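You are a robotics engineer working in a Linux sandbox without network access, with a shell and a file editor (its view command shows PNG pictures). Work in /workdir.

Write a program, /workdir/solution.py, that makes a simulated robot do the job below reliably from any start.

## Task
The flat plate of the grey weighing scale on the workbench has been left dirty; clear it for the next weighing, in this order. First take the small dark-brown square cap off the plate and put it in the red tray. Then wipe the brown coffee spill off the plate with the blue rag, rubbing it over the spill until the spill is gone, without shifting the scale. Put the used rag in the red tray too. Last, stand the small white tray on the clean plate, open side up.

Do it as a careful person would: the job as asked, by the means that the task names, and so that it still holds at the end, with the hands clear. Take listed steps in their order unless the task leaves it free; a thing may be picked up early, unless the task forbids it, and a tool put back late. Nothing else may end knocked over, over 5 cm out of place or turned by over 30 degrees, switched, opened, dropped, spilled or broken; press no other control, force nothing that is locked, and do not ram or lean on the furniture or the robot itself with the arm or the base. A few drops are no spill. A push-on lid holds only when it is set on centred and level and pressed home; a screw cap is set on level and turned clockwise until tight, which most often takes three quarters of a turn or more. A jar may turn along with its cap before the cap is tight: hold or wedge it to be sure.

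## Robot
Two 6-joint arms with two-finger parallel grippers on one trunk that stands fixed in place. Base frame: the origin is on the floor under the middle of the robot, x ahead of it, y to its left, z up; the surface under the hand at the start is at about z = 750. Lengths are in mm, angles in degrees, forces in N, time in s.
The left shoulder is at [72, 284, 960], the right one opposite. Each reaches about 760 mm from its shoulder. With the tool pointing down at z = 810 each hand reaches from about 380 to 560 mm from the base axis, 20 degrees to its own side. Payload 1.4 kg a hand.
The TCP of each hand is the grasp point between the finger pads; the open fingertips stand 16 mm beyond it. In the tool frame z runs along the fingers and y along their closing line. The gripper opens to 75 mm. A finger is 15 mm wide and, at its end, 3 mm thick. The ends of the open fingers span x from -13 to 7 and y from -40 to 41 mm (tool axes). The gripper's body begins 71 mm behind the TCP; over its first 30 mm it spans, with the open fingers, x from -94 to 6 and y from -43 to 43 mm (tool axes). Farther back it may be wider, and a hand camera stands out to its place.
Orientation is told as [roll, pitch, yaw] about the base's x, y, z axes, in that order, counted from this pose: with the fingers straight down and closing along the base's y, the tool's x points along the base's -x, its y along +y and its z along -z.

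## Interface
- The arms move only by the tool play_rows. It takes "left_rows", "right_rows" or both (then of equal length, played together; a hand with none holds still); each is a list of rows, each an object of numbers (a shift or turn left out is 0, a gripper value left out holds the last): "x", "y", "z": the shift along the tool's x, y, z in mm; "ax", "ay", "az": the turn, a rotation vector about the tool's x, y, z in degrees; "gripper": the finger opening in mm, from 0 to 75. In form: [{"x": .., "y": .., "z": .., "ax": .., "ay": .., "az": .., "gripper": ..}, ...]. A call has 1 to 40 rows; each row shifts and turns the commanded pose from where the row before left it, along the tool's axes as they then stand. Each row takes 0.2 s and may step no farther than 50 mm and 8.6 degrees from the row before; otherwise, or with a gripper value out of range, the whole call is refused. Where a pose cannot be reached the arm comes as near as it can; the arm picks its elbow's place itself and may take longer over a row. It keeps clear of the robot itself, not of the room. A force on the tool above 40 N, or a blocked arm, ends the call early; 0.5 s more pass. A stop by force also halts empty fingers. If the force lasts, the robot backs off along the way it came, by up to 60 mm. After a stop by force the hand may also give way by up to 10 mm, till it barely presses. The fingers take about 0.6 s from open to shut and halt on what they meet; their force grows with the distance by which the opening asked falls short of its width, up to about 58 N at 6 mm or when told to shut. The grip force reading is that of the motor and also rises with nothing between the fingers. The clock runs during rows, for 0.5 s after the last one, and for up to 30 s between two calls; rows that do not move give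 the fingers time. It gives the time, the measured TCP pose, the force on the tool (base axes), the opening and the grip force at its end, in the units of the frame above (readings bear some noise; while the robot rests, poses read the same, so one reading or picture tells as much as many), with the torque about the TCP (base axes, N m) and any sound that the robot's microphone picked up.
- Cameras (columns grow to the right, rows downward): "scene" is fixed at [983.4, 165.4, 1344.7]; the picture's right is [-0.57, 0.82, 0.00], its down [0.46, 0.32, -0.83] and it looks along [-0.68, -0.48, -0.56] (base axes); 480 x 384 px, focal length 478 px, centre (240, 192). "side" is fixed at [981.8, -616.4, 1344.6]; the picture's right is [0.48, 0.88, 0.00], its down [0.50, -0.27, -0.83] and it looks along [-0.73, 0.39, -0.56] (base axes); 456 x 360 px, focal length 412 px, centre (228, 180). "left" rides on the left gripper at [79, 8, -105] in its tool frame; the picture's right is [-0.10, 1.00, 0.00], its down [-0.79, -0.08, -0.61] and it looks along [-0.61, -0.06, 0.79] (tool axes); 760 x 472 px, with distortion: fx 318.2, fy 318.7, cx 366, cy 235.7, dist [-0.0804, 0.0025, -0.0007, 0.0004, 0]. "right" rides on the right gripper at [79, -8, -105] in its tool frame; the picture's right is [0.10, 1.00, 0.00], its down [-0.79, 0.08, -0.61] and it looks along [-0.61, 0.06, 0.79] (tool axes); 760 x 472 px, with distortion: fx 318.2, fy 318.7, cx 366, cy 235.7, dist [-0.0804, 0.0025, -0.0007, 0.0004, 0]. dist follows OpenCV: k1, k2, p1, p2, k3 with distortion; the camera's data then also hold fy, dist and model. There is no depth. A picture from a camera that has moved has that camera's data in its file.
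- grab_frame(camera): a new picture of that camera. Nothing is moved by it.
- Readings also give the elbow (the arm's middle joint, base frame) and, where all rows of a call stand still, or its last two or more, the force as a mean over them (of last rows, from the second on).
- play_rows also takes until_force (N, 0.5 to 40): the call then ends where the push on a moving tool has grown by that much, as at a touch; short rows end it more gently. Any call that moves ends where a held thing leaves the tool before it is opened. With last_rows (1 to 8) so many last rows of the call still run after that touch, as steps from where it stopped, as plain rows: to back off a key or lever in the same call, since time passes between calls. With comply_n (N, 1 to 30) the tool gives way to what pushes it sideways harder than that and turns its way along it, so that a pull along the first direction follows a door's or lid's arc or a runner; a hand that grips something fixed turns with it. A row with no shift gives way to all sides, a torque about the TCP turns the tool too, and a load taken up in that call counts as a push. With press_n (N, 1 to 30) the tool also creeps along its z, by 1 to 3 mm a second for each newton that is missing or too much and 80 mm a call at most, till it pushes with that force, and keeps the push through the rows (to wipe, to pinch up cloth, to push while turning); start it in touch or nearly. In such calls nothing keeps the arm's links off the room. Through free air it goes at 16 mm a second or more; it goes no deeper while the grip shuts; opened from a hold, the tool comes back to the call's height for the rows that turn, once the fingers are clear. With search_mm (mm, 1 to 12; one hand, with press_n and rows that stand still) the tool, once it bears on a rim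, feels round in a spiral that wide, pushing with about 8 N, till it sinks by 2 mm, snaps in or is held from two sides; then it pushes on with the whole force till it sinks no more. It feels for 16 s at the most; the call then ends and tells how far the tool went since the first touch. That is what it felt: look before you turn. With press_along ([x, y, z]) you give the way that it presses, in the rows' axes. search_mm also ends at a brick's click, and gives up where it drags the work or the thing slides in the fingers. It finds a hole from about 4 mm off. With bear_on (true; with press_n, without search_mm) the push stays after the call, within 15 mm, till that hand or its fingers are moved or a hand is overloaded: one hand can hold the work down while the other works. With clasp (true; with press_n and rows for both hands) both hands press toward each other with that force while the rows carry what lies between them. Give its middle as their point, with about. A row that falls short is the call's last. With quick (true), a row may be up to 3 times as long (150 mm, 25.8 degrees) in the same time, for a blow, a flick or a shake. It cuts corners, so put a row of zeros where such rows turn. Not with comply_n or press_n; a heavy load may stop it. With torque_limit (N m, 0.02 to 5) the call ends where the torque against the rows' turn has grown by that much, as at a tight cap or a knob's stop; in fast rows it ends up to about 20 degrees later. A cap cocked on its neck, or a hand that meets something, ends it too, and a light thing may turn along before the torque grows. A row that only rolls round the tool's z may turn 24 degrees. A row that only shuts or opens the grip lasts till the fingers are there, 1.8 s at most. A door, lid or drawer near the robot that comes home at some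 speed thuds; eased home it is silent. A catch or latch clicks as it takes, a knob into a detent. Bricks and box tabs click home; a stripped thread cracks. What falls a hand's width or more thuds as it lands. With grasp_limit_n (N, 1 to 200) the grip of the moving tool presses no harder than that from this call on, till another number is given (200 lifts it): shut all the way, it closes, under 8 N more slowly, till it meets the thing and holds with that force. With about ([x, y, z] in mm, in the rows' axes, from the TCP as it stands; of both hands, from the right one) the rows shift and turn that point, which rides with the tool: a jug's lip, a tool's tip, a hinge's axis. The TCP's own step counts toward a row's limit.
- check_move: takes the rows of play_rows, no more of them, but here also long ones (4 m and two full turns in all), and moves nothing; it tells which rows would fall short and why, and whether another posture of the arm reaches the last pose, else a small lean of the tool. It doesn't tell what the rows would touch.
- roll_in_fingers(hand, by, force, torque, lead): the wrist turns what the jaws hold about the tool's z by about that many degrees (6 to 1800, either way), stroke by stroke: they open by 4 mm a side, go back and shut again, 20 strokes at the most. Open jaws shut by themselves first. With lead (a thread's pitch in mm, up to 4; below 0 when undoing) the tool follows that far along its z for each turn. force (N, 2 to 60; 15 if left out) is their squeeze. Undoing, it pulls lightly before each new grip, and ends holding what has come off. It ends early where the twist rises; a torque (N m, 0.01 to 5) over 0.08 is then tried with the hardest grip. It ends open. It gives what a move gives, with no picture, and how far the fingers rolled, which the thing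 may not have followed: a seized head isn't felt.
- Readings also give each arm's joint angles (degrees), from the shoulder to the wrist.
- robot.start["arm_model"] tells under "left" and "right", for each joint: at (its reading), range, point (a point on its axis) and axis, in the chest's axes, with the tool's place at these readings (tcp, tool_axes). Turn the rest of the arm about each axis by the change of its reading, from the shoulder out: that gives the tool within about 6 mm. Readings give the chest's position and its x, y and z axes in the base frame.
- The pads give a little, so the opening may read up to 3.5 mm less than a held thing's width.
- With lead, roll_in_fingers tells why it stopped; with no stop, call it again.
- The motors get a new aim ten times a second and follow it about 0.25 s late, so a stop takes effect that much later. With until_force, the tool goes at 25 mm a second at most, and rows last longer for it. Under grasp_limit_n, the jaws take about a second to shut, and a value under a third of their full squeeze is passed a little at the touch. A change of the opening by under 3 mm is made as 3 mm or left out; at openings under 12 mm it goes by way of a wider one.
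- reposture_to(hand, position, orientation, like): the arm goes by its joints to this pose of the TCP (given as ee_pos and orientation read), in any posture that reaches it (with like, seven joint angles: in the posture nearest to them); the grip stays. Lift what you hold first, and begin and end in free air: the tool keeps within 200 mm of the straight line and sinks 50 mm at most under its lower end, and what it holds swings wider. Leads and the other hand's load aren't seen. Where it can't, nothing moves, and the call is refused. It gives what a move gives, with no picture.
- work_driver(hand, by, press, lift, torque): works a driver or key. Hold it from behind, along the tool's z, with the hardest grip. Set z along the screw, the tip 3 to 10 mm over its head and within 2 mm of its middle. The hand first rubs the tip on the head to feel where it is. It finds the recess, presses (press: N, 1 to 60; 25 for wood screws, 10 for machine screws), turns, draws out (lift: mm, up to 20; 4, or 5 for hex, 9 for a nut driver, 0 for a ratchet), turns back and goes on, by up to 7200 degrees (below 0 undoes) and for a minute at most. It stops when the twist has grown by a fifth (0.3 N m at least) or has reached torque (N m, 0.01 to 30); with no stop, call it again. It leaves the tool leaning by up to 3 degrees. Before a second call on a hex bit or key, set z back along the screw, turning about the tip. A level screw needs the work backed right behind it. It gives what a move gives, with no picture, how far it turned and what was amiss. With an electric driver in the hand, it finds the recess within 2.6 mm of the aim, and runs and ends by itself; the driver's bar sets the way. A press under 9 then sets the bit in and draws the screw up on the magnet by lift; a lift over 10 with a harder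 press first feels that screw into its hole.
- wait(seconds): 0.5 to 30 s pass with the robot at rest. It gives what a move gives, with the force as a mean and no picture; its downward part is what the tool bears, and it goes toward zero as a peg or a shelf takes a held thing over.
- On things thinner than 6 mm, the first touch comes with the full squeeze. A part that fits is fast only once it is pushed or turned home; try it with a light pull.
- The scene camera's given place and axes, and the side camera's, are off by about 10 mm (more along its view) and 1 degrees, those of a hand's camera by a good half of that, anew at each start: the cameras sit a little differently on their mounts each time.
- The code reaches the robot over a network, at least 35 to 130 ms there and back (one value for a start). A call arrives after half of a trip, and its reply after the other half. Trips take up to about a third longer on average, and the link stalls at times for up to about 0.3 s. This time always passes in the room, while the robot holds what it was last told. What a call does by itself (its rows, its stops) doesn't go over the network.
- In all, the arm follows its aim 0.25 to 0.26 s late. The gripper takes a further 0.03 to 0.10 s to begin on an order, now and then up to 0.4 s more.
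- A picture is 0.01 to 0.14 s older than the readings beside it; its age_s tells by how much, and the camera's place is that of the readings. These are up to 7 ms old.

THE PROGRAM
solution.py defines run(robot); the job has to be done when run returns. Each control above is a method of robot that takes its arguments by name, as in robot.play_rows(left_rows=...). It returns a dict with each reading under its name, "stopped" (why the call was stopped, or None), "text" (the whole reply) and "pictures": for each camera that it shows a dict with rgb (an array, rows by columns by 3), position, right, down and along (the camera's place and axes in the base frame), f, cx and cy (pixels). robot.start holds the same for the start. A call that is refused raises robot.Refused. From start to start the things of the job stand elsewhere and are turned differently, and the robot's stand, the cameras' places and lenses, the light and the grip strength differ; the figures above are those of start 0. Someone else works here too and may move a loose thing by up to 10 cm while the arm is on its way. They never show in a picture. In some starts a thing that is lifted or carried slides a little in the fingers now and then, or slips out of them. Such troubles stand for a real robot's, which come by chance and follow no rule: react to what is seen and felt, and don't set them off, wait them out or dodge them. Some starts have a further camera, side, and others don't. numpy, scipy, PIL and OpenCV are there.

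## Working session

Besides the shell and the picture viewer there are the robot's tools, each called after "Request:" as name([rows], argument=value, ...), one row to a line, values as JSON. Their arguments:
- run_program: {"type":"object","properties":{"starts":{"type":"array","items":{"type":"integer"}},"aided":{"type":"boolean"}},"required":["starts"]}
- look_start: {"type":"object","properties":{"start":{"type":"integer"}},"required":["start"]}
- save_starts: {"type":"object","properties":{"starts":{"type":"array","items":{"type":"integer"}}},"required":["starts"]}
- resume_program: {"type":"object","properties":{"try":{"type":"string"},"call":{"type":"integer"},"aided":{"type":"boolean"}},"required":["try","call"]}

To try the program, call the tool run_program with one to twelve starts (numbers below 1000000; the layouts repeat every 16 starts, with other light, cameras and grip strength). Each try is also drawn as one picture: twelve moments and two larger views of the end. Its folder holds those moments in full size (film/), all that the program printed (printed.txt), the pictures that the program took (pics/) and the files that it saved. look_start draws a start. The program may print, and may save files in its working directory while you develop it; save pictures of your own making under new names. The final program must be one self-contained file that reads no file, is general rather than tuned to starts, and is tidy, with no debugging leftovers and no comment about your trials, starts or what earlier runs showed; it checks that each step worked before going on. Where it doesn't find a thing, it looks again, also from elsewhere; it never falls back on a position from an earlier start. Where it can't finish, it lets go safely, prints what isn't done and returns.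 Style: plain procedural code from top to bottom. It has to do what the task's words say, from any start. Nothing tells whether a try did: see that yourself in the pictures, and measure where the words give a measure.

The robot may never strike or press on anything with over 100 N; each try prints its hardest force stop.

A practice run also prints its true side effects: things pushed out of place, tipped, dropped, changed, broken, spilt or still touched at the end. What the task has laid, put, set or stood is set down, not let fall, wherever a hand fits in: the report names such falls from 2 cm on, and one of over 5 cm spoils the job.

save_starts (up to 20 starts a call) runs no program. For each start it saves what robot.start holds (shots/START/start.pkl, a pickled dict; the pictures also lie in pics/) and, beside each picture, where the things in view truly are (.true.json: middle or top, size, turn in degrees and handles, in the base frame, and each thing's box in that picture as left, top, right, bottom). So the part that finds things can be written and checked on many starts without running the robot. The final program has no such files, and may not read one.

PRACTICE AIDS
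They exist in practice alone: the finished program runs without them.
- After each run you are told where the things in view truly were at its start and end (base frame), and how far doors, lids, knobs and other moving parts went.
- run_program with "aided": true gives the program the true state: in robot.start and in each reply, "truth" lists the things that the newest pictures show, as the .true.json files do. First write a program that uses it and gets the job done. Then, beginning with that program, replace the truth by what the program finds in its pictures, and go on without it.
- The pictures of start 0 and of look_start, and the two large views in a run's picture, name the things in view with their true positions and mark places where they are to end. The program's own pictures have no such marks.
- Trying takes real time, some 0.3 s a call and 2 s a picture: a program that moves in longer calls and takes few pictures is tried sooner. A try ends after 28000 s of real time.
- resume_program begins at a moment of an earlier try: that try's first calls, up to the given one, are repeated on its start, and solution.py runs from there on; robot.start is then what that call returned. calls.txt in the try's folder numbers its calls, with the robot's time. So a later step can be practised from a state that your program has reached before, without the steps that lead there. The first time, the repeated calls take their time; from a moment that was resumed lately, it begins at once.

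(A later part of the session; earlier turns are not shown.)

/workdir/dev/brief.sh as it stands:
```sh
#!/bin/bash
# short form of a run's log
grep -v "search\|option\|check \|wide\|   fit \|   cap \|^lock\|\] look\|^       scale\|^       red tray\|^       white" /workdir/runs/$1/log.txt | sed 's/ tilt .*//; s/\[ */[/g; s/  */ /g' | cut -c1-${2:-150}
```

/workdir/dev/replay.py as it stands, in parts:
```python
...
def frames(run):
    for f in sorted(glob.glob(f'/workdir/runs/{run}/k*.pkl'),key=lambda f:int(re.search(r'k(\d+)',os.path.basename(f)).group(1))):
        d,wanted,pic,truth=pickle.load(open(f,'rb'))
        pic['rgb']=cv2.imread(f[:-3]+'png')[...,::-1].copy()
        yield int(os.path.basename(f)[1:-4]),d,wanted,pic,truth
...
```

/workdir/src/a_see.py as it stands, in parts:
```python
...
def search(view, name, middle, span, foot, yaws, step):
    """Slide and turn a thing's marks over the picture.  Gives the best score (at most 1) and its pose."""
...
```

Request:
run_program(starts=[13,14,17,18,20,27], aided=true)

```text
start 13: the program ran to its end; ended at 255 s after 194 calls; force stops 0; side effects: none; picture: runs/016_start13/film.png
truly, at the start (base frame, mm): square bottle cap middle [396.0, -320.0, 781.0], turned 130.0 degrees; reject tray middle [270.0, -235.0, 767.0], turned 180.0 degrees; cleaning rag middle [257.0, -388.0, 751.0], its own corners [[337.0, -306.0, 751.0], [180.0, -309.0, 751.0], [180.0, -466.0, 753.0], [338.0, -463.0, 751.0]], 100% lying open; weighing tray middle [694.0, -276.0, 760.0], turned 41.0 degrees; kitchen scale pan top [450.0, -338.0, 768.0], turned 180.0 degrees; kitchen scale middle [450.0, -320.0, 759.0], turned 180.0 degrees; kitchen scale tare button middle [395.0, -234.0, 769.0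], slid to -0.0 (shut 0.0, open 2.0); right press trigger middle [73.0, -498.0, 785.0], slid to -0.0 (shut 0.0, open 3.0); wand stem middle [414.0, -698.0, 763.0], turned -115.0 degrees; middle press air lever middle [682.0, -487.0, 794.0], turned to 0.0 degrees (shut 90.0, open 0.0); wand stem middle [462.0, -710.0, 763.0], turned 157.0 degrees; parts tray middle [440.0, -730.0, 762.0], turned 177.0 degrees
truly, at the end (base frame, mm): square bottle cap middle [270.0, -200.0, 767.0], turned -93.0 degrees; reject tray middle [270.0, -235.0, 767.0], turned 180.0 degrees; cleaning rag middle [278.0, -243.0, 769.0], its own corners [[341.0, -224.0, 755.0], [246.0, -239.0, 756.0], [210.0, -231.0, 755.0], [339.0, -266.0, 755.0]], 31% lying open; weighing tray middle [453.0, -344.0, 778.0], turned 0.0 degrees; kitchen scale pan top [450.0, -338.0, 768.0], turned 180.0 degrees; kitchen scale tare button middle [395.0, -234.0, 769.0], slid to -0.0 (shut 0.0, open 2.0); kitchen scale middle [450.0, -320.0, 759.0], turned 180.0 degrees; right press trigger middle [73.0, -498.0, 785.0], slid to -0.0 (shut 0.0, open 3.0); middle press air lever middle [682.0, -487.0, 794.0], turned to 0.0 degrees (shut 90.0, open 0.0)
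truly, parts that move: kitchen scale tare button slides from 0 (shut) to 2 (open) mm: -0 at the start, -0 to -0 on the way, -0 at the end; right press trigger slides from 0 (shut) to 3 (open) mm: -0 at the start, -0 to -0 on the way, -0 at the end; middle press air lever turns from 90 (shut) to 0 (open) degrees: 0 at the start, 0 to 0 on the way, 0 at the end; staking pin slides from 0 (shut) to 6 (open) mm: -0 at the start, -0 to -0 on the way, -0 at the end; middle press trigger slides from 0 (shut) to 3 (open) mm: -0 at the start, -0 to -0 on the way, -0 at the end
Done: cap and rag are in the red tray, and the white tray stands on the clean plate.

start 14: the program ran to its end; ended at 224 s after 177 calls; force stops 0; side effects: none; picture: runs/016_start14/film.png
truly, at the start (base frame, mm): square bottle cap middle [400.0, -283.0, 781.0], turned -39.0 degrees; reject tray middle [270.0, -235.0, 767.0], turned 180.0 degrees; cleaning rag middle [257.0, -388.0, 751.0], its own corners [[337.0, -306.0, 751.0], [180.0, -309.0, 751.0], [180.0, -466.0, 753.0], [338.0, -463.0, 751.0]], 100% lying open; weighing tray middle [619.0, -220.0, 760.0], turned 58.0 degrees; kitchen scale pan top [450.0, -338.0, 768.0], turned 180.0 degrees; kitchen scale tare button middle [395.0, -234.0, 769.0], slid to -0.0 (shut 0.0, open 2.0); kitchen scale middle [450.0, -320.0, 759.0], turned 180.0 degrees; right press trigger middle [73.0, -498.0, 785.0], slid to -0.0 (shut 0.0, open 3.0)
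truly, at the end (base frame, mm): square bottle cap middle [270.0, -207.0, 767.0], turned 91.0 degrees; reject tray middle [270.0, -235.0, 767.0], turned 180.0 degrees; cleaning rag middle [269.0, -239.0, 765.0], its own corners [[341.0, -203.0, 755.0], [204.0, -230.0, 759.0], [220.0, -253.0, 755.0], [335.0, -286.0, 755.0]], 38% lying open; weighing tray middle [456.0, -343.0, 778.0], turned 1.0 degrees; kitchen scale pan top [450.0, -338.0, 768.0], turned 180.0 degrees; kitchen scale tare button middle [395.0, -234.0, 769.0], slid to -0.0 (shut 0.0, open 2.0); kitchen scale middle [450.0, -320.0, 759.0], turned 180.0 degrees; middle press air lever middle [682.0, -487.0, 794.0], turned to 0.0 degrees (shut 90.0, open 0.0)
truly, parts that move: kitchen scale tare button slides from 0 (shut) to 2 (open) mm: -0 at the start, -0 to -0 on the way, -0 at the end; right press trigger slides from 0 (shut) to 3 (open) mm: -0 at the start, -0 to -0 on the way, -0 at the end; middle press air lever turns from 90 (shut) to 0 (open) degrees: 0 at the start, 0 to 0 on the way, 0 at the end; staking pin slides from 0 (shut) to 6 (open) mm: -0 at the start, -0 to -0 on the way, -0 at the end; middle press trigger slides from 0 (shut) to 3 (open) mm: -0 at the start, -0 to -0 on the way, -0 at the end
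Done: cap and rag are in the red tray, and the white tray stands on the clean plate.

start 17: the program ran to its end; ended at 247 s after 184 calls; force stops 0; side effects: none; picture: runs/016_start17/film.png
truly, at the start (base frame, mm): square bottle cap middle [205.0, 300.0, 781.0], turned 61.0 degrees; reject tray middle [247.0, 124.0, 767.0], turned -48.0 degrees; cleaning rag middle [375.0, 245.0, 751.0], its own corners [[261.0, 242.0, 751.0], [374.0, 134.0, 751.0], [485.0, 245.0, 753.0], [371.0, 354.0, 751.0]], 100% lying open; weighing tray middle [55.0, 501.0, 760.0], turned -7.0 degrees; kitchen scale pan top [204.0, 345.0, 768.0], turned -45.0 degrees; kitchen scale middle [191.0, 332.0, 759.0], turned -45.0 degrees; kitchen scale tare button middle [169.0, 233.0, 769.0], slid to -0.0 (shut 0.0, open 2.0); middle press air lever middle [145.0, 614.0, 794.0], turned to 0.0 degrees (shut 90.0, open 0.0); wand stem middle [483.0, 574.0, 763.0], turned 20.0 degrees
truly, at the end (base frame, mm): square bottle cap middle [227.0, 105.0, 767.0], turned 130.0 degrees; reject tray middle [247.0, 124.0, 767.0], turned -48.0 degrees; cleaning rag middle [262.0, 132.0, 770.0], its own corners [[261.0, 162.0, 755.0], [298.0, 101.0, 766.0], [321.0, 116.0, 775.0], [261.0, 149.0, 762.0]], 28% lying open; weighing tray middle [212.0, 345.0, 778.0], turned -90.0 degrees; kitchen scale pan top [204.0, 345.0, 768.0], turned -45.0 degrees; kitchen scale middle [191.0, 332.0, 759.0], turned -45.0 degrees; kitchen scale tare button middle [169.0, 233.0, 769.0], slid to -0.0 (shut 0.0, open 2.0); staking pin middle [563.0, 265.0, 796.0], slid to -0.0 (shut 0.0, open 6.0); right press trigger middle [583.0, 192.0, 785.0], slid to -0.0 (shut 0.0, open 3.0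); staking pin middle [657.0, 170.0, 796.0], slid to -0.0 (shut 0.0, open 6.0); wand stem middle [483.0, 574.0, 763.0], turned 20.0 degrees; wand stem middle [458.0, 616.0, 763.0], turned -68.0 degrees; parts tray middle [488.0, 615.0, 762.0], turned -48.0 degrees; middle press air lever middle [145.0, 614.0, 794.0], turned to 0.0 degrees (shut 90.0, open 0.0); wand stem middle [452.0, 645.0, 763.0], turned -61.0 degrees; wand stem middle [514.0, 631.0, 763.0], turned 39.0 degrees
truly, parts that move: kitchen scale tare button slides from 0 (shut) to 2 (open) mm: -0 at the start, -0 to -0 on the way, -0 at the end; middle press air lever turns from 90 (shut) to 0 (open) degrees: 0 at the start, 0 to 0 on the way, 0 at the end; right press trigger slides from 0 (shut) to 3 (open) mm: -0 at the start, -0 to -0 on the way, -0 at the end; staking pin slides from 0 (shut) to 6 (open) mm: -0 at the start, -0 to -0 on the way, -0 at the end; middle press trigger slides from 0 (shut) to 3 (open) mm: -0 at the start, -0 to -0 on the way, -0 at the end
Done: cap and rag are in the red tray, and the white tray stands on the clean plate.

start 18: the program ran to its end; ended at 256 s after 206 calls; force stops 0; side effects: none; picture: runs/016_start18/film.png
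truly, at the start (base frame, mm): square bottle cap middle [365.0, -314.0, 781.0], turned -4.0 degrees; reject tray middle [220.0, -235.0, 767.0], turned 180.0 degrees; cleaning rag middle [207.0, -388.0, 751.0], its own corners [[287.0, -306.0, 751.0], [130.0, -309.0, 751.0], [130.0, -466.0, 753.0], [288.0, -463.0, 751.0]], 100% lying open; weighing tray middle [620.0, -405.0, 760.0], turned 49.0 degrees; kitchen scale pan top [400.0, -338.0, 768.0], turned 180.0 degrees; kitchen scale tare button middle [345.0, -234.0, 769.0], slid to -0.0 (shut 0.0, open 2.0); kitchen scale middle [400.0, -320.0, 759.0], turned 180.0 degrees; right press trigger middle [23.0, -498.0, 785.0], slid to -0.0 (shut 0.0, open 3.0); middle press air lever middle [632.0, -487.0, 794.0], turned to 0.0 degrees (shut 90.0, open 0.0)
truly, at the end (base frame, mm): square bottle cap middle [214.0, -211.0, 767.0], turned 82.0 degrees; reject tray middle [220.0, -235.0, 767.0], turned 180.0 degrees; cleaning rag middle [226.0, -245.0, 764.0], its own corners [[277.0, -234.0, 755.0], [208.0, -281.0, 756.0], [167.0, -272.0, 756.0], [277.0, -268.0, 755.0]], 33% lying open; weighing tray middle [400.0, -340.0, 778.0], turned -5.0 degrees; kitchen scale pan top [400.0, -338.0, 768.0], turned 180.0 degrees; kitchen scale tare button middle [345.0, -234.0, 769.0], slid to -0.0 (shut 0.0, open 2.0); kitchen scale middle [400.0, -320.0, 759.0], turned 180.0 degrees; right press trigger middle [23.0, -498.0, 785.0], slid to -0.0 (shut 0.0, open 3.0); middle press air lever middle [632.0, -487.0, 794.0], turned to -0.0 degrees (shut 90.0, open 0.0)
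truly, parts that move: kitchen scale tare button slides from 0 (shut) to 2 (open) mm: -0 at the start, -0 to -0 on the way, -0 at the end; right press trigger slides from 0 (shut) to 3 (open) mm: -0 at the start, -0 to -0 on the way, -0 at the end; middle press air lever turns from 90 (shut) to 0 (open) degrees: 0 at the start, 0 to 0 on the way, -0 at the end; staking pin slides from 0 (shut) to 6 (open) mm: -0 at the start, -0 to -0 on the way, -0 at the end; middle press trigger slides from 0 (shut) to 3 (open) mm: -0 at the start, -0 to -0 on the way, -0 at the end
Setback while trying to wipe the plate and put the rag in the red tray: the rag has gone
Done: cap and rag are in the red tray, and the white tray stands on the clean plate.

start 20: the program ran to its end; ended at 224 s after 176 calls; force stops 0; side effects: none; picture: runs/016_start20/film.png
truly, at the start (base frame, mm): square bottle cap middle [394.0, -319.0, 781.0], turned 60.0 degrees; reject tray middle [253.0, -241.0, 767.0], turned 178.0 degrees; cleaning rag middle [258.0, -388.0, 751.0], its own corners [[337.0, -306.0, 751.0], [180.0, -309.0, 751.0], [181.0, -466.0, 753.0], [338.0, -463.0, 751.0]], 100% lying open; weighing tray middle [623.0, -237.0, 760.0], turned 129.0 degrees; kitchen scale pan top [450.0, -338.0, 768.0], turned -180.0 degrees; kitchen scale tare button middle [395.0, -234.0, 769.0], slid to -0.0 (shut 0.0, open 2.0); kitchen scale middle [450.0, -320.0, 759.0], turned -180.0 degrees; staking pin middle [139.0, -535.0, 796.0], slid to -0.0 (shut 0.0, open 6.0); right press trigger middle [73.0, -498.0, 785.0], slid to -0.0 (shut 0.0, open 3.0)
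truly, at the end (base frame, mm): square bottle cap middle [254.0, -217.0, 767.0], turned 179.0 degrees; reject tray middle [253.0, -241.0, 767.0], turned 178.0 degrees; cleaning rag middle [256.0, -247.0, 769.0], its own corners [[310.0, -211.0, 755.0], [246.0, -195.0, 778.0], [182.0, -280.0, 759.0], [320.0, -238.0, 757.0]], 39% lying open; weighing tray middle [450.0, -332.0, 778.0], turned 180.0 degrees; kitchen scale pan top [450.0, -338.0, 768.0], turned -180.0 degrees; kitchen scale middle [450.0, -320.0, 759.0], turned -180.0 degrees; kitchen scale tare button middle [395.0, -234.0, 769.0], slid to -0.0 (shut 0.0, open 2.0); wand stem middle [414.0, -697.0, 763.0], turned -115.0 degrees; middle press air lever middle [682.0, -486.0, 794.0], turned to 0.0 degrees (shut 90.0, open 0.0); wand stem middle [462.0, -710.0, 763.0], turned 157.0 degrees; parts tray middle [440.0, -730.0, 762.0], turned 177.0 degrees; wand stem middle [487.0, -726.0, 763.0], turned 164.0 degrees; wand stem middle [433.0, -760.0, 763.0], turned -96.0 degrees; hex key middle [590.0, -720.0, 752.0], turned -100.0 degrees; right press trigger middle [73.0, -498.0, 785.0], slid to -0.0 (shut 0.0, open 3.0); tip tray middle [265.0, -800.0, 757.0], turned -90.0 degrees
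truly, parts that move: kitchen scale tare button slides from 0 (shut) to 2 (open) mm: -0 at the start, -0 to -0 on the way, -0 at the end; staking pin slides from 0 (shut) to 6 (open) mm: -0 at the start, -0 to -0 on the way, -0 at the end; right press trigger slides from 0 (shut) to 3 (open) mm: -0 at the start, -0 to -0 on the way, -0 at the end; middle press air lever turns from 90 (shut) to 0 (open) degrees: 0 at the start, 0 to 0 on the way, 0 at the end; middle press trigger slides from 0 (shut) to 3 (open) mm: -0 at the start, -0 to -0 on the way, -0 at the end
Done: cap and rag are in the red tray, and the white tray stands on the clean plate.

start 27: the program ran to its end; ended at 249 s after 192 calls; force stops 0; side effects: none; picture: runs/016_start27/film.png
truly, at the start (base frame, mm): square bottle cap middle [388.0, -317.0, 781.0], turned 87.0 degrees; reject tray middle [270.0, -235.0, 767.0], turned -180.0 degrees; cleaning rag middle [258.0, -388.0, 751.0], its own corners [[337.0, -306.0, 751.0], [180.0, -309.0, 751.0], [181.0, -466.0, 753.0], [338.0, -463.0, 751.0]], 100% lying open; weighing tray middle [623.0, -266.0, 760.0], turned -63.0 degrees; kitchen scale pan top [450.0, -338.0, 768.0], turned -180.0 degrees; kitchen scale tare button middle [395.0, -234.0, 769.0], slid to -0.0 (shut 0.0, open 2.0); kitchen scale middle [450.0, -320.0, 759.0], turned -180.0 degrees; staking pin middle [139.0, -535.0, 796.0], slid to -0.0 (shut 0.0, open 6.0); right press trigger middle [73.0, -498.0, 785.0], slid to -0.0 (shut 0.0, open 3.0)
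truly, at the end (base frame, mm): square bottle cap middle [271.0, -211.0, 767.0], turned -179.0 degrees; reject tray middle [270.0, -235.0, 767.0], turned -180.0 degrees; cleaning rag middle [267.0, -245.0, 769.0], its own corners [[338.0, -216.0, 755.0], [219.0, -243.0, 757.0], [199.0, -250.0, 757.0], [328.0, -252.0, 755.0]], 35% lying open; weighing tray middle [458.0, -339.0, 778.0], turned -86.0 degrees; kitchen scale pan top [447.0, -338.0, 768.0], turned -179.0 degrees; kitchen scale tare button middle [390.0, -235.0, 769.0], slid to -0.0 (shut 0.0, open 2.0); kitchen scale middle [447.0, -320.0, 759.0], turned -179.0 degrees; right press trigger middle [73.0, -498.0, 785.0], slid to -0.0 (shut 0.0, open 3.0)
truly, parts that move: kitchen scale tare button slides from 0 (shut) to 2 (open) mm: -0 at the start, -0 to -0 on the way, -0 at the end; staking pin slides from 0 (shut) to 6 (open) mm: -0 at the start, -0 to -0 on the way, -0 at the end; right press trigger slides from 0 (shut) to 3 (open) mm: -0 at the start, -0 to -0 on the way, -0 at the end; middle press air lever turns from 90 (shut) to 0 (open) degrees: 0 at the start, 0 to 0 on the way, 0 at the end; middle press trigger slides from 0 (shut) to 3 (open) mm: -0 at the start, -0 to -0 on the way, -0 at the end
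Done: cap and rag are in the red tray, and the white tray stands on the clean plate.
```

```bash
cd /workdir; python3 - <<'EOF'
import sys; sys.path.insert(0,'/workdir/dev')
from replay import *
last=None
for n,d,w,pic,truth in frames('016_start27'):
    t=truth.get('kitchen scale')
    if t and (t['centre'],t['yaw'])!=last: last=(t['centre'],t['yaw']); print(n,last)
EOF
dev/brief.sh 016_start27 150 | awk '/wipe the plate/{f=1} f' | grep -A32 "gap [0-3]\.[0-9].*press" | head -60
```

```text
9 ([450.0, -320.0, 759.0], -180.0)
35 ([450.0, -320.0, 759.0], 180.0)
95 ([450.0, -320.0, 759.0], -180.0)
178 ([447.0, -320.0, 759.0], -179.0)
 [78] 94.1 move [284.4 -390.3 765.8] [19.4 -0.3 0.4 -0. ] off F [1.3, -0.2, 8.1] gap 2.8 20.0 press 
 [79] 96.4 move [278.9 -387.4 883. ] [18.9 0.3 1. 0. ] off [5.2 -2.2 12. ] F [4.0, -0.6, -2.2] gap 2.8 19.7 
 [80] 97.2 move [284.2 -389.7 895.3] [18.8 -0.1 0.1 -0. ] off [-0.1 0.1 -0.3] F [1.0, 1.1, -2.1] gap 2.8 20.4 
 [83] 101.2 move [417.2 -371.3 902.9] [64.7 -0.8 -2. 0. ] off [-1. -6.9 -8.1] F [-5.5, 0.1, -1.3] gap 2.8 20.3 
 [84] 103.0 move [482.8 -353. 898.2] [89.8 -0.2 -0.9 0. ] off [-0.5 -2.7 -3.2] F [-7.4, 1.4, -1.7] gap 2.5 19.8 
 approach scale 1.6166904042412096
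 [86] 106.0 move [488.3 -356. 799.8] [90.6 -0.7 -0.5 0. ] off [-5. -0.8 -3.6] F [0.0, -0.1, 3.3] gap 2.5 20.3 
 [87] 106.8 move [484.2 -356.8 795.2] [90.5 0. 0. 0. ] off [-0.9 0.1 0.9] F [-1.5, -0.7, 2.2] gap 2.5 19.4 
 [88] 108.5 move [484.8 -356.5 788.7] [90.6 -0.1 0.1 -0. ] off F [-1.3, 0.4, 4.2] gap 2.5 19.9 press 
 [89] 110.3 move [484.9 -356.4 788.7] [90.5 -0.2 0.4 -0. ] off F [-1.6, 0.0, 6.3] gap 2.8 19.6 press 
 [90] 118.9 move [512. -340.5 788.5] [87.8 -2.7 3.1 -0.1] off [-10.3 -46.9 0.1] F [4.4, -2.5, 6.6] gap 2.8 20.0 press 
 [91] 126.1 move [491.8 -383.7 788.3] [94.4 1.9 1. 0. ] off [9.9 -3.8 0.4] F [-8.2, 1.6, 8.4] gap 2.8 19.9 press 
 [92] 127.3 move [495.1 -384.1 792.4] [94.4 1.7 1. 0. ] off [-2.3 0.7 25.8] F [-0.4, 1.3, -1.4] gap 2.5 20.3 
 [93] 128.4 move [493.6 -384.4 818.4] [94.4 1.8 0.8 0. ] off [-0.8 1. -0.2] F [-5.7, 1.7, 0.0] gap 2.8 19.7 
 [94] 130.2 move [484.3 -361.9 892.8] [90.7 0.2 0.4 0. ] off [-1.1 5.2 2.2] F [4.0, -1.0, -0.9] gap 2.8 20.0 
 [97] 133.5 move [484.6 -296.7 899.6] [30.8 0.3 -12.1 -0. ] off [-1.9 -1.9 -2.6] F [-0.3, -1.2, -1.4] gap 2.8 19.9 
 [98] 135.3 move [474.7 -246.4 905.8] [-14.7 1.8 -20.1 -0.3] off [0.5 -5.5 -5.8] F [7.2, 0.4, 0.9] gap 2.8 20.2 
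 [99] 136.1 move [474.8 -250.3 905.2] [-14.4 0.3 -20.4 -0.1] off [0.3 -1.5 -5.2] F [-1.9, -1.1, -1.1] gap 2.8 20.6 
 [100] 136.9 move [476. -251.5 903.4] [-13.9 -0.1 -20.5 0. ] off [-0.9 -0.3 -3.4] F [-0.8, -0.6, 1.7] gap 2.8 20.3 
 brown max 0.011
 plate: unseen 0.0 max 0.011313370428979397
 [104] 141.9 move [483.8 -323.5 887.6] [-63. -1.6 -9. 0.1] off [0.4 6.2 10.2] F [-7.7, 1.1, -0.5] gap 2.8 19.9 
 [105] 143.7 move [484.5 -355.7 892.4] [-89.5 -0.5 -1.3 0. ] off [0. 4.7 2.6] F [2.9, 0.1, 0.8] gap 2.8 20.0 
 [106] 144.5 move [483.3 -350.9 890.6] [-90.4 -0.8 0. -0. ] off [1.3 -0.1 4.4] F [4.1, -0.4, 0.2] gap 2.8 20.7 
 approach scale 0.37858016264642885
 [108] 147.4 move [486.9 -351.1 807. ] [-91. 1. 0.1 0. ] off [-2.4 -0.1 -10.9] F [0.6, 0.2, 2.9] gap 2.8 20.3 
 [109] 148.2 move [484. -351.2 795.1] [-90.7 0.2 0.2 0. ] off [0.5 -0.1 1.1] F [-8.3, 2.5, 2.3] gap 2.8 20.1 
 [110] 150.0 move [486.2 -349.9 788.5] [-90.8 0.5 0.7 0. ] off F [0.7, -0.3, 4.9] gap 2.8 20.0 press 
 [111] 151.8 move [486.1 -350.1 788.3] [-90.8 0.5 0.7 0. ] off F [-0.9, 0.1, 6.4] gap 2.8 20.3 press 
 [112] 160.4 move [518.7 -330.9 787.9] [-94.5 4.1 0.5 0. ] off [-15.8 -51.5 0.4] F [3.5, -3.5, 7.7] gap 2.8 20.5 press 
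 [113] 167.6 move [490.7 -372. 788.3] [-87.5 -2. 3.9 -0.1] off [12.1 -10.3 0. ] F [-7.6, 2.7, 9.2] gap 2.8 20.2 press 
 [114] 168.5 move [495.1 -382.7 792. ] [-86.4 -1.5 1. -0. ] off [-3.6 8.6 26.2] F [-1.5, 0.3, -2.2] gap 2.8 20.0 
 [115] 169.5 move [491.7 -377.8 813.7] [-87. -2.2 2.6 -0. ] off [-0.2 3.6 4.5] F [3.1, -0.7, -3.3] gap 2.8 20.6 
 [116] 171.3 move [486.7 -350.5 898.3] [-90.4 0.6 1.1 0. ] off [-2.1 -0.7 -3.3] F [2.0, -1.4, -0.7] gap 2.8 20.2 
 [119] 174.2 move [384.7 -271.8 896.7] [-47.7 1.3 0.4 0. ] off [-3.7 -4.2 -0.4] F [6.3, -1.1, -0.3] gap 2.8 19.7 
 [120] 176.2 move [295.7 -240.3 895.6] [-14.1 1.5 -0.7 -0. ] off [-0.5 -6.6 -0.6] F [5.5, -0.3, 1.0] gap 2.8 19.5 
 [121] 177.0 move [294.3 -243.4 895.8] [-12.8 0.7 -0.3 -0. ] off [0.9 -3.5 -0.8] F [1.0, 0.3, 0.4] gap 2.8 19.8 
 approach red tray 1.5744736145931688
 [123] 178.9 move [298.8 -246.8 842.2] [-12.5 -0.2 0. -0. ] off [-2.2 -0.2 -0.7] F [2.8, 0.3, 1.6] gap 2.8 20.0 
 [124] 180.3 move [298.1 -246.2 788.5] [-12.5 -0.1 -0.1 0. ] off [-1.5 -0.8 -0.6] F [0.3, -0.8, 1.9] gap 2.8 20.7 
 [125] 181.3 move [297.1 -247.3 786.9] [-12.4 -0.2 0.3 -0. ] off F [-1.0, 0.7, 1.7] gap 19.8 0.1 
 [126] 182.3 move [293.1 -247.9 807.4] [-12.4 -0.3 1. -0. ] off [4.1 0.7 4.5] F [-0.4, -0.4, -2.6] gap 19.8 0.1 
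 [127] 183.1 move [297.1 -247.5 812.6] [-12.2 -0.1 0.1 -0. ] off [0.1 0.2 -0.7] F [0.0, 0.3, -2.9] gap 19.8 0.1 
 [128] 184.3 move [296.2 -248. 852.2] [-12.2 -0.2 0.4 -0. ] off [1.2 0.9 -0.3] F [-3.0, 0.6, -1.8] gap 19.8 0.1 
 [129] 185.9 move [296.5 -247.6 853.3] [-12.3 -0.3 0.4 -0. ] off F [-0.1, 0.1, -0.8] gap 75.0 0.1 
 [131] 188.6 move [261.2 -115.9 879.7] [-30.1 2.6 10.5 0.2] off [2.1 -9.3 2.9] F [-2.0, -2.3, -0.5] gap 75.0 0.1 
 [132] 189.6 move [242.4 -95.1 887.9] [-33.5 1. 15.2 0.1] off [2.3 -1.7 2.1] F [-6.0, -4.1, -0.8] gap 75.0 0.1 
 rag in tray 1350 0
 [136] 193.4 move [358.2 -173.4 894.8] [-16.8 -2.4 2.8 -0.1] off [-0.2 5.3 -2.5] F [-1.5, -0.5, -1.5] gap 75.0 0.0 
 [137] 195.6 move [439.9 -312.3 905.1] [-0.2 -2.7 -12.2 0.3] off [-0.9 10.3 -7.7] F [-4.7, 1.0, -2.0] gap 75.0 0.0 
 [138] 196.9 move [456.8 -392.6 906.9] [7.1 -1.7 -20. 0.3] off [-0.7 5.6 -6.9] F [-2.4, 1.7, -1.2] gap 75.0 0.0 
 [139] 197.7 move [458.5 -387.8 903.5] [7.2 0.1 -20.6 -0. ] off [-2.5 0.8 -3.5] F [3.5, -0.3, 1.3] gap 75.0 0.1 
 brown max 0.010
 plate: unseen 0.1450426404530955 max 0.009229658171534538
===== stand the white tray on the plate
 [143] 202.3 move [532.7 -283.7 927.1] [-27. 2.7 -20.3 -0.5] off [0.1 -5.3 -2.4] F [0.5, -0.7, -0.3] gap 75.0 0.1 
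 [144] 203.3 move [549.3 -258.7 933.2] [-34.9 0.9 -20.6 -0.2] off [-0.9 -2.1 -3.2] F [-3.5, -0.1, -1.1] gap 75.0 0.1 
 [148] 207.8 move [584.4 -228.9 832.7] [18.5 0.3 -30.7 -0.1] off [0.3 -3.5 -3.8] F [-4.4, 1.0, 0.0] gap 75.0 0.1 
 [149] 208.7 move [584.3 -232.9 824.8] [19.8 -0.1 -31.9 0. ] off [0.4 0.5 4.1] F [2.1, 0.8, 2.4] gap 75.0 0.1 
 approach white tray 85.59269526165669
```

```bash
cd /workdir && awk '/stand the white/{f=1} f' runs/016_start27/log.txt | grep -v "search\|wide\|  fit\|red tray\|check 0" | sed 's/\[ */[/g; s/  */ /g; s/ tilt .*//; s/ mount.*//' | cut -c1-170 | head -75; head -24 runs/016_start27/log.txt | sed 's/\[ */[/g; s/  */ /g; s/ tilt .*//' | cut -c1-190
```

```text
===== stand the white tray on the plate
 [141] look ['scale'] dq [0.8 -0.2 0. -0.6 -6.2 2.4 1.1] tcp err [28.6 -7. 6.4]
 scale [479.3 -321.9 750.1 -0.1 0.3 179.8] err [29.3 -1.9 0.1] yaw -0.2 rel [0. 0. 0.]
 option -9.45 0.02 [548.3 -260.8 930. ] [489.9 4.6 -30. -34.9 -0. -20. 0. ]
 [143] 202.3 move [532.7 -283.7 927.1] [-27. 2.7 -20.3 -0.5] off [0.1 -5.3 -2.4] F [0.5, -0.7, -0.3] gap 75.0 0.1 
 [144] 203.3 move [549.3 -258.7 933.2] [-34.9 0.9 -20.6 -0.2] off [-0.9 -2.1 -3.2] F [-3.5, -0.1, -1.1] gap 75.0 0.1 
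 [145] look ['scale', 'white tray'] dq [0.7 -0.3 0. -0.7 -5.7 2.3 1.1] tcp err [27.4 2. 7.9]
 scale [478.9 -321.6 750. -0.1 0.3 179.9] err [28.9 -1.6 0. ] yaw -0.1 rel [0. 0. 0.]
 white tray [653.3 -266.3 750.1 -0.1 -0. 117. ] err [30.3 -0.3 0.1] yaw 0.0 rel [-1.3 -1.6 1.2]
 [146] look ['scale', 'white tray'] dq [0.7 -0.3 0. -0.7 -5.6 2.3 1.1] tcp err [27.2 2. 8.1]
 scale [478.7 -321.5 750. -0.1 0.4 179.9] err [28.7 -1.5 -0. ] yaw -0.1 rel [0. 0. 0.]
 white tray [652.9 -266.2 750.1 -0.1 -0. 117. ] err [29.9 -0.2 0.1] yaw 0.0 rel [-1.2 -1.6 1.3]
 option 6.35 0.01 [615.4 -216.8 813.7] [561.6 8.5 -146.3 18.5 -0.1 -32. 0. ]
 [148] 207.8 move [584.4 -228.9 832.7] [18.5 0.3 -30.7 -0.1] off [0.3 -3.5 -3.8] F [-4.4, 1.0, 0.0] gap 75.0 0.1 
 [149] 208.7 move [584.3 -232.9 824.8] [19.8 -0.1 -31.9 0. ] off [0.4 0.5 4.1] F [2.1, 0.8, 2.4] gap 75.0 0.1 
 [150] look ['scale', 'white tray'] dq [0.7 -0.5 0. -0.4 -5.9 2.5 0.8] tcp err [27. 2.1 13. ]
 scale [478.7 -321.7 750. -0.1 0.3 179.9] err [28.7 -1.7 0. ] yaw -0.1 rel [0. 0. 0.]
 white tray [697.8 -338.2 750. 0. 0.1 116.3] err [30.8 -2.2 -0. ] yaw -0.7 rel [-2.2 -0. 1.3]
 approach white tray 85.59269526165669
 option 6.52 2.0 [648.3 -294.6 813.8] [588.4 0.5 -146.2 25.8 0. -32. -0. ]
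 [152] 211.4 move [615.5 -314.8 832. ] [27.8 -1.1 -31.4 0.3] off [2. 4.9 -3. ] F [-8.2, 1.7, -0.3] gap 75.0 0.0 
 [153] 212.3 move [616.7 -311.1 828. ] [27.8 0.1 -31.9 -0. ] off [0.9 1.2 1. ] F [-12.1, 1.1, 0.5] gap 75.0 0.1 
 [154] look ['scale', 'white tray'] dq [0.5 -0.5 0. -0.1 -5.9 2.1 0.7] tcp err [25.8 -3.2 11.3]
 scale [479. -322.2 750. -0.1 0.3 179.9] err [29. -2.2 0. ] yaw -0.1 rel [0. 0. 0.]
 white tray [698. -339.8 749.9 0. 0.1 116.3] err [31. -3.8 -0.1] yaw -0.7 rel [-2.1 1. 1.2]
 approach white tray 1.7088497438705499
 [155] 213.9 move [616.4 -311.3 827.2] [27.9 0.4 -32. -0.1] off F [-6.3, 1.5, -0.1] gap 29.8 0.1 
 close in white tray 0.0
 [156] 215.1 move [632.9 -304.9 798.1] [26.9 1. -31.7 -0.3] off [1.9 1.8 0.6] F [-7.0, -0.4, 0.4] gap 29.8 0.1 
 [157] look ['scale', 'white tray'] dq [0.2 -0.6 0. 0.1 -6. 2.1 0.7] tcp err [25.4 -5. 10.6]
 scale [479.4 -323. 750. -0.1 0.3 179.8] err [29.4 -3. 0. ] yaw -0.2 rel [0. 0. 0.]
 white tray [698.8 -340.1 749.9 0.1 0.1 116. ] err [31.8 -4.1 -0.1] yaw -1.0 rel [-2.5 0.2 1.1]
 close in white tray 1.1262928158778085
 [158] 216.9 move [652.7 -294.8 778.5] [25.5 -0.2 -32.2 0. ] off [-3.1 -1.5 -4.7] F [-3.3, -1.2, 1.3] gap 29.8 0.1 
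 [159] 217.7 move [653.2 -295.7 775.4] [25.5 -0.3 -32.8 0.1] off [-3.6 -0.6 -1.6] F [0.3, -0.5, 1.2] gap 29.8 0.1 
 [160] 218.5 move [650.8 -296.4 771.9] [25.5 -0.1 -32.1 0. ] off [-1.2 0.1 1.9] F [4.5, -0.8, 0.3] gap 29.8 0.1 
 [161] look ['white tray'] dq [0.2 -0.4 0. -0.1 -6.1 2. 0.7] tcp err [26.5 -3.8 10.7]
 white tray [700.9 -340.6 749.9 0.1 0.1 115.2] err [33.9 -4.6 -0.1] yaw -1.8 rel [-4.4 0.3 1.1]
 close in white tray 3.004372963891355
 [162] 219.8 move [650.9 -294.6 771.6] [25.2 0.5 -31.3 -0.2] off [1.4 -1.4 2.2] F [-4.6, 0.7, 0.4] gap 29.8 0.0 
 [163] 220.8 move [651.1 -296.9 770.7] [24.9 0.3 -31.6 -0.1] off [1.2 0.8 3.2] F [-8.3, 1.0, 1.1] gap 29.8 0.1 
 [164] 221.6 move [651. -295.4 771. ] [24.7 0.1 -32. -0. ] off [1.2 -0.6 2.9] F [-6.5, 0.1, -0.9] gap 29.8 0.1 
 [165] 222.4 move [651.5 -297.2 770.6] [24.8 0.1 -32. -0. ] off [0.8 1.1 3.2] F [-8.7, 0.4, 0.2] gap 29.8 0.0 
 [166] 223.2 move [652.3 -295.4 775.2] [24.7 0.4 -31.6 -0.1] off [-0. -0.6 -1.4] F [-2.8, 1.0, -0.7] gap 29.8 0.0 
 [167] 224.6 move [652.4 -295.8 776.2] [24.8 0.4 -31.5 -0.1] off F [1.7, 0.4, 0.1] gap 1.9 51.6 
 [168] 225.8 move [647. -295.9 800.8] [24.7 0.7 -30.8 -0.2] off [5.3 -0.3 13.1] F [-0.2, -0.3, -2.3] gap 1.9 51.9 
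 [169] 226.6 move [652.9 -295.9 818.6] [24.8 0. -32.1 -0. ] off [-0.5 -0.2 -4.7] F [0.8, -0.3, -1.3] gap 1.9 51.7 
 [170] 227.5 move [653.2 -294.9 818.8] [24.8 -0. -32.4 0. ] off [-0.9 -1.3 -4.9] F [9.1, -0.5, -1.5] gap 1.9 51.6 
 [171] 228.3 move [654.4 -296.5 820.2] [24.8 0. -32.2 -0. ] off [-2. 0.3 -6.2] F [-3.5, 0.8, 0.0] gap 1.9 52.0 
 [172] 229.1 move [649.2 -296.1 811. ] [24.7 0.2 -31.8 -0.1] off [3.1 0. 2.9] F [-6.3, 0.9, 0.0] gap 1.9 52.0 
 [173] look [] dq [0.2 -0.4 0. -0.1 -6.1 2. 0.7] tcp err [26.1 -3.7 10.5]
 in hand 43 45 [697.8 -341.4 786. 0. -0.1 115.1] [695.1 -339.8 785.2 0.1 0.5 114.2]
 white tray [695.1 -339.8 785.2 0.1 0.5 114.2] err [33.1 -4.8 2.2] yaw -0.8 rel [-3.4 0.6 3.4]
 option 0.02 0.0 [423.9 -282.6 851.1] [364.3 2.8 -108.9 -2.2 -0.1 -32.2 0. ]
 [175] 231.0 move [603.4 -292.6 817.1] [16.5 -1.3 -35.8 0.4] off [-18.6 2.7 -4.7] F [7.6, -1.3, -2.7] gap 1.9 51.8 
 [176] 232.6 move [505.2 -283.1 802.8] [6.5 1.5 -27.8 -0.4] off [15.2 -2.2 11.1] F [6.4, -0.8, -2.7] gap 1.9 52.4 
 [177] 233.7 move [455.3 -280.4 819.3] [-2.3 -0. -32.3 0. ] off [0.5 -2. -4. ] F [5.4, -1.3, -2.2] gap 1.9 52.4 
 [178] look ['scale'] dq [-0. -0. 0. -1.4 -5.4 2.3 1.7] tcp err [32.1 -3.7 14.6]
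 scale [480.2 -323.6 750. -0.1 0.3 179.7] err [33.2 -3.6 0. ] yaw -1.3 rel [0. 0. 0.]
 in hand 39 45 [483.8 -341. 797.3 0.4 -0.5 88.5] [481.1 -338.2 798.2 -0.1 -0.2 87.7]
 white tray [481.1 -338.2 798.2 -0.1 -0.2 87.7] err [28.1 -0.2 3.2] yaw -3.3 rel [4.9 -3.4 3.2]
 option 0.01 0.0 [426.1 -287. 850.3] [366.4 2.1 -109.7 -0.7 0.4 -32.5 -0.1]
 [180] 235.2 move [459.4 -284.9 819.4] [-1.4 0.3 -33.2 -0.1] off [-1.1 -1. -4.7] F [-1.3, 1.4, 1.5] gap 1.9 51.6 
 [181] 236.3 move [459.3 -287.1 800.7] [-0.5 0.1 -32.8 -0. ] off [-1. 1.2 -1. ] F [0.7, 1.3, 0.1] gap 1.9 51.8 
 [182] 238.1 move [465. -286.9 795.1] [-0.4 0.2 -34.1 -0. ] off F [0.8, 2.2, 3.7] gap 1.9 52.0 press 
 [183] 239.0 move [463.9 -286.6 792.1] [-0.5 0.1 -33.6 -0. ] off F [-0.7, 0.3, 1.9] gap 26.0 0.1 
 [184] 240.0 move [450.9 -287.1 806.6] [-0.4 0.1 -33.7 -0. ] off [-0.8 0.2 6.3] F [3.4, 0.0, -2.9] gap 26.0 0.2 
 [185] 240.8 move [447.7 -287.1 812.2] [-0.5 0.1 -33.4 -0. ] off [2.3 0.1 0.7] F [2.7, 1.0, -2.4] gap 26.0 0.1 
 [186] 242.0 move [428.1 -287.3 848.4] [-0.4 0.1 -33.7 -0. ] off [-0.1 -0.2 -2.1] F [4.3, -0.7, -1.1] gap 26.0 0.0 
 [187] 243.2 move [426. -288.2 847.7] [-0.4 0.1 -33.3 -0. ] off F [1.8, 0.5, -1.4] gap 75.0 0.1 
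 option -9.66 0.0 [334.4 -282.9 890. ] [275. 3.6 -70. 63.2 0. 15. -0. ]
 [189] 245.9 move [372.3 -283.9 861.9] [36.1 -0.4 -5.6 0. ] off [1.4 -0.6 10. ] F [-3.4, -1.3, -0.2] gap 75.0 0.0 
 [190] 247.7 move [334.4 -275.3 885.2] [62.6 -0.2 13.6 -0. ] off [0.1 -7.5 4.8] F [0.9, 0.5, -0.2] gap 75.0 0.1 
 [191] 248.5 move [330.8 -281.1 889.6] [63.3 0.4 15.1 0.1] off [3.6 -1.7 0.4] F [-3.7, 0.9, -1.4] gap 75.0 0.1 
 scale [480.1 -323.2 750.1 -0.1 0.3 179.8] err [33.1 -3.2 0.1] yaw -1.2 rel [0. 0. 0.]
guess red tray 0.9293981 [270. -225. 750. 0. 0. 6.]
guess scale 0.7530586 [466. -305. 750. 0. 0. 180.]
guess white tray 0.6697854 [634. -253. 750. 0. 0. 114.]
guess rag 0.86514574 [234. -389. 750. 0. 0. 0.]
===== find the scale
 option 0.0 0.04 [268.8 180. 978.7] [240.8 -29.9 18.7 29.9 0. 0. 0. ]
 check 0 0 8 9 every row is in reach
 [2] 4.8 move [292.4 71.6 975. ] [44.5 0.5 -0.1 -0. ] off [-1.4 1.2 3.7] F [4.8, -4.7, 1.6] gap 75.0 0.0 
 [3] 7.0 move [268.4 182.5 981.8] [29.5 0.1 -0.3 -0. ] off [0.4 -2.5 -3.1] F [3.5, -2.2, 1.3] gap 75.0 0.1 
 option -8.14 0.0 [419.6 -295.8 930. ] [359.6 0.7 -30. 89. -0. -20. -0. ]
 check 0 0 6 7 every row is in reach
 [6] 10.7 move [357.1 -299.4 945.3] [59.8 0.5 -12.3 -0.1] off [5. 0.3 -0.2] F [-6.3, 2.1, -2.9] gap 75.0 0.1 
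 [7] 12.5 move [423.7 -295.6 930.1] [89. -0.7 -20.1 0.1] off [-4.1 -0.2 -0.1] F [-6.0, 1.9, -2.2] gap 75.0 0.1 
lock 0.8951851 [5.8 0. 0.3] [274. -221. 750. 0. 0. 0.] {'red tray': (np.float64(0.967741935483871), np.float64(1.0))} [1.2 -3.9 0. 2.8 -5.6 2.5 -2.1]
lock 0.8672317 [5.8 3. 0.3] [274. -233. 750. 0. 0. 0.] {'red tray': (np.float64(0.967741935483871), np.float64(1.0))} [1.2 -3.8 0. 2.8 -5.6 2.4 -2.1]
lock 0.8366282 [2.8 9. 0.3] [266. -253. 750. 0. 0. 174.] {'red tray': (np.float64(0.8064516129032258), np.float64(1.0))} [3. -0.4 0. 2.4 -4.6 7.5 -0.7]
lock 0.8279867 [5.8 6. 0.3] [278. -249. 750. 0. 0. 174.] {'red tray': (np.float64(0.8225806451612904), np.float64(1.0))} [3. -0.3 0. 2.4 -4.7 7.4 -0.8]
 wide scale 0.61 0.39 [471. -315. 750. 0. 0. 183.]
 search scale 0.51 (array([471., -315., 750., 0., 0., 183.]), True)
 search red tray 0.85 (array([284.3, -240. , 750. , 0. , 0. , 3.4]), False)
 search white tray -1.0 None
 fit {'scale': array([0.6, 0.7]), 'red tray': array([0.9, 1. ])}
 [9] look ['scale', 'red tray'] dq [1.1 -3.4 0. 2.8 -5.6 2.2 -2.1] tcp err [13.2 0.3 8.8] mount [0.2 0.2 0.2 2.1 -1.6 -5.6]
 scale [468.1 -315. 750.1 0. 0. 183.1] err [18.1 5. 0.1] yaw 3.1 rel [0. 0. 0.]
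```

```bash
cd /workdir && cat > dev/absstat.py <<'EOF'
import re,glob,numpy as np,sys
np.set_printoptions(precision=1,suppress=True,linewidth=200)
num=lambda t:np.array(t.split(),float)
for run in sorted(glob.glob('/workdir/runs/01[3-9]*')+glob.glob('/workdir/runs/0[2-9]*')):
    T=[];E=[];t=None
    for l in open(run+'/log.txt'):
        m=re.search(r'look \[(.*?)\] dq .* tcp err \[(.*?)\]',l)
        if m: t=num(m.group(2))
        m=re.match(r'\s+scale \[.*?\] err \[(.*?)\]',l)
        if m: E.append(num(m.group(1)));T.append(t)
    if not E: continue
    T=np.array(T);E=np.array(E);D=T-E
    print(run.split('/')[-1],'frame err last',E[-1][:2],'max',np.abs(E).max(0)[:2],'true tcp err mean',D.mean(0),'sd',D.std(0))
EOF
python3 dev/absstat.py
```

```text
013_start1 frame err last [ 6.  -0.5] max [17.7  4.7] true tcp err mean [ 0.3 -0.9 -0.8] sd [1.6 1.7 2.8]
014_start3 frame err last [ 6.4 -3.6] max [8.3 8.6] true tcp err mean [ 1.4  0.1 -0.9] sd [1.8 3.3 1.9]
014_start4 frame err last [-11.4   1.5] max [13.6  2.6] true tcp err mean [ 1.1  1.6 -0. ] sd [2.3 4.4 1.6]
014_start5 frame err last [-7.2 -0.2] max [8.7 2.1] true tcp err mean [ 0.5  1.  -0.8] sd [1.3 3.5 2. ]
014_start6 frame err last [-7.2  1.4] max [7.8 5.3] true tcp err mean [ 1.   1.7 -1.3] sd [1.5 2.8 1.3]
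015_start10 frame err last [ 8.8 -3.4] max [13.7  4.5] true tcp err mean [ 0.   1.6 -0.7] sd [1.1 2.8 2.5]
015_start11 frame err last [29.6 -6.9] max [30.1 14.8] true tcp err mean [-1.9  0.   1.5] sd [3.1 7.8 6.2]
015_start12 frame err last [20.  2.] max [20.   8.8] true tcp err mean [-0.7 -0.7  0.5] sd [1.4 6.3 4.1]
015_start7 frame err last [23.2 -4.4] max [23.2  5.1] true tcp err mean [-2.   2.  -1.4] sd [2.  5.7 5.4]
015_start8 frame err last [4.7 2.9] max [10.6  3.2] true tcp err mean [ 0.4 -0.4  0.9] sd [1.4 1.3 1.2]
015_start9 frame err last [-0.4 -0.3] max [5. 6.] true tcp err mean [ 0.5  0.  -0.6] sd [2.5 2.2 1.3]
016_start13 frame err last [-11.5   1. ] max [12.1  6.4] true tcp err mean [-0.2  1.2 -1. ] sd [2.2 3.6 2.9]
016_start14 frame err last [ 9.3 -2.1] max [11.7  4.2] true tcp err mean [ 0.9  0.8 -1. ] sd [1.2 3.5 2.8]
016_start17 frame err last [ 5.  -1.9] max [12.4  1.9] true tcp err mean [ 2.  -0.1 -1.8] sd [1.  2.3 1.4]
016_start18 frame err last [ 0.5 -0.1] max [7.4 4.3] true tcp err mean [-0.3  1.7  1.9] sd [2.1 2.5 1.1]
016_start20 frame err last [-10.7  -1.5] max [10.8  4.1] true tcp err mean [-0.3  1.2 -0.2] sd [1.5 4.1 2.1]
016_start27 frame err last [33.1 -3.2] max [33.2  5. ] true tcp err mean [-1.7 -0.2  1.6] sd [1.8 7.1 7.3]
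```

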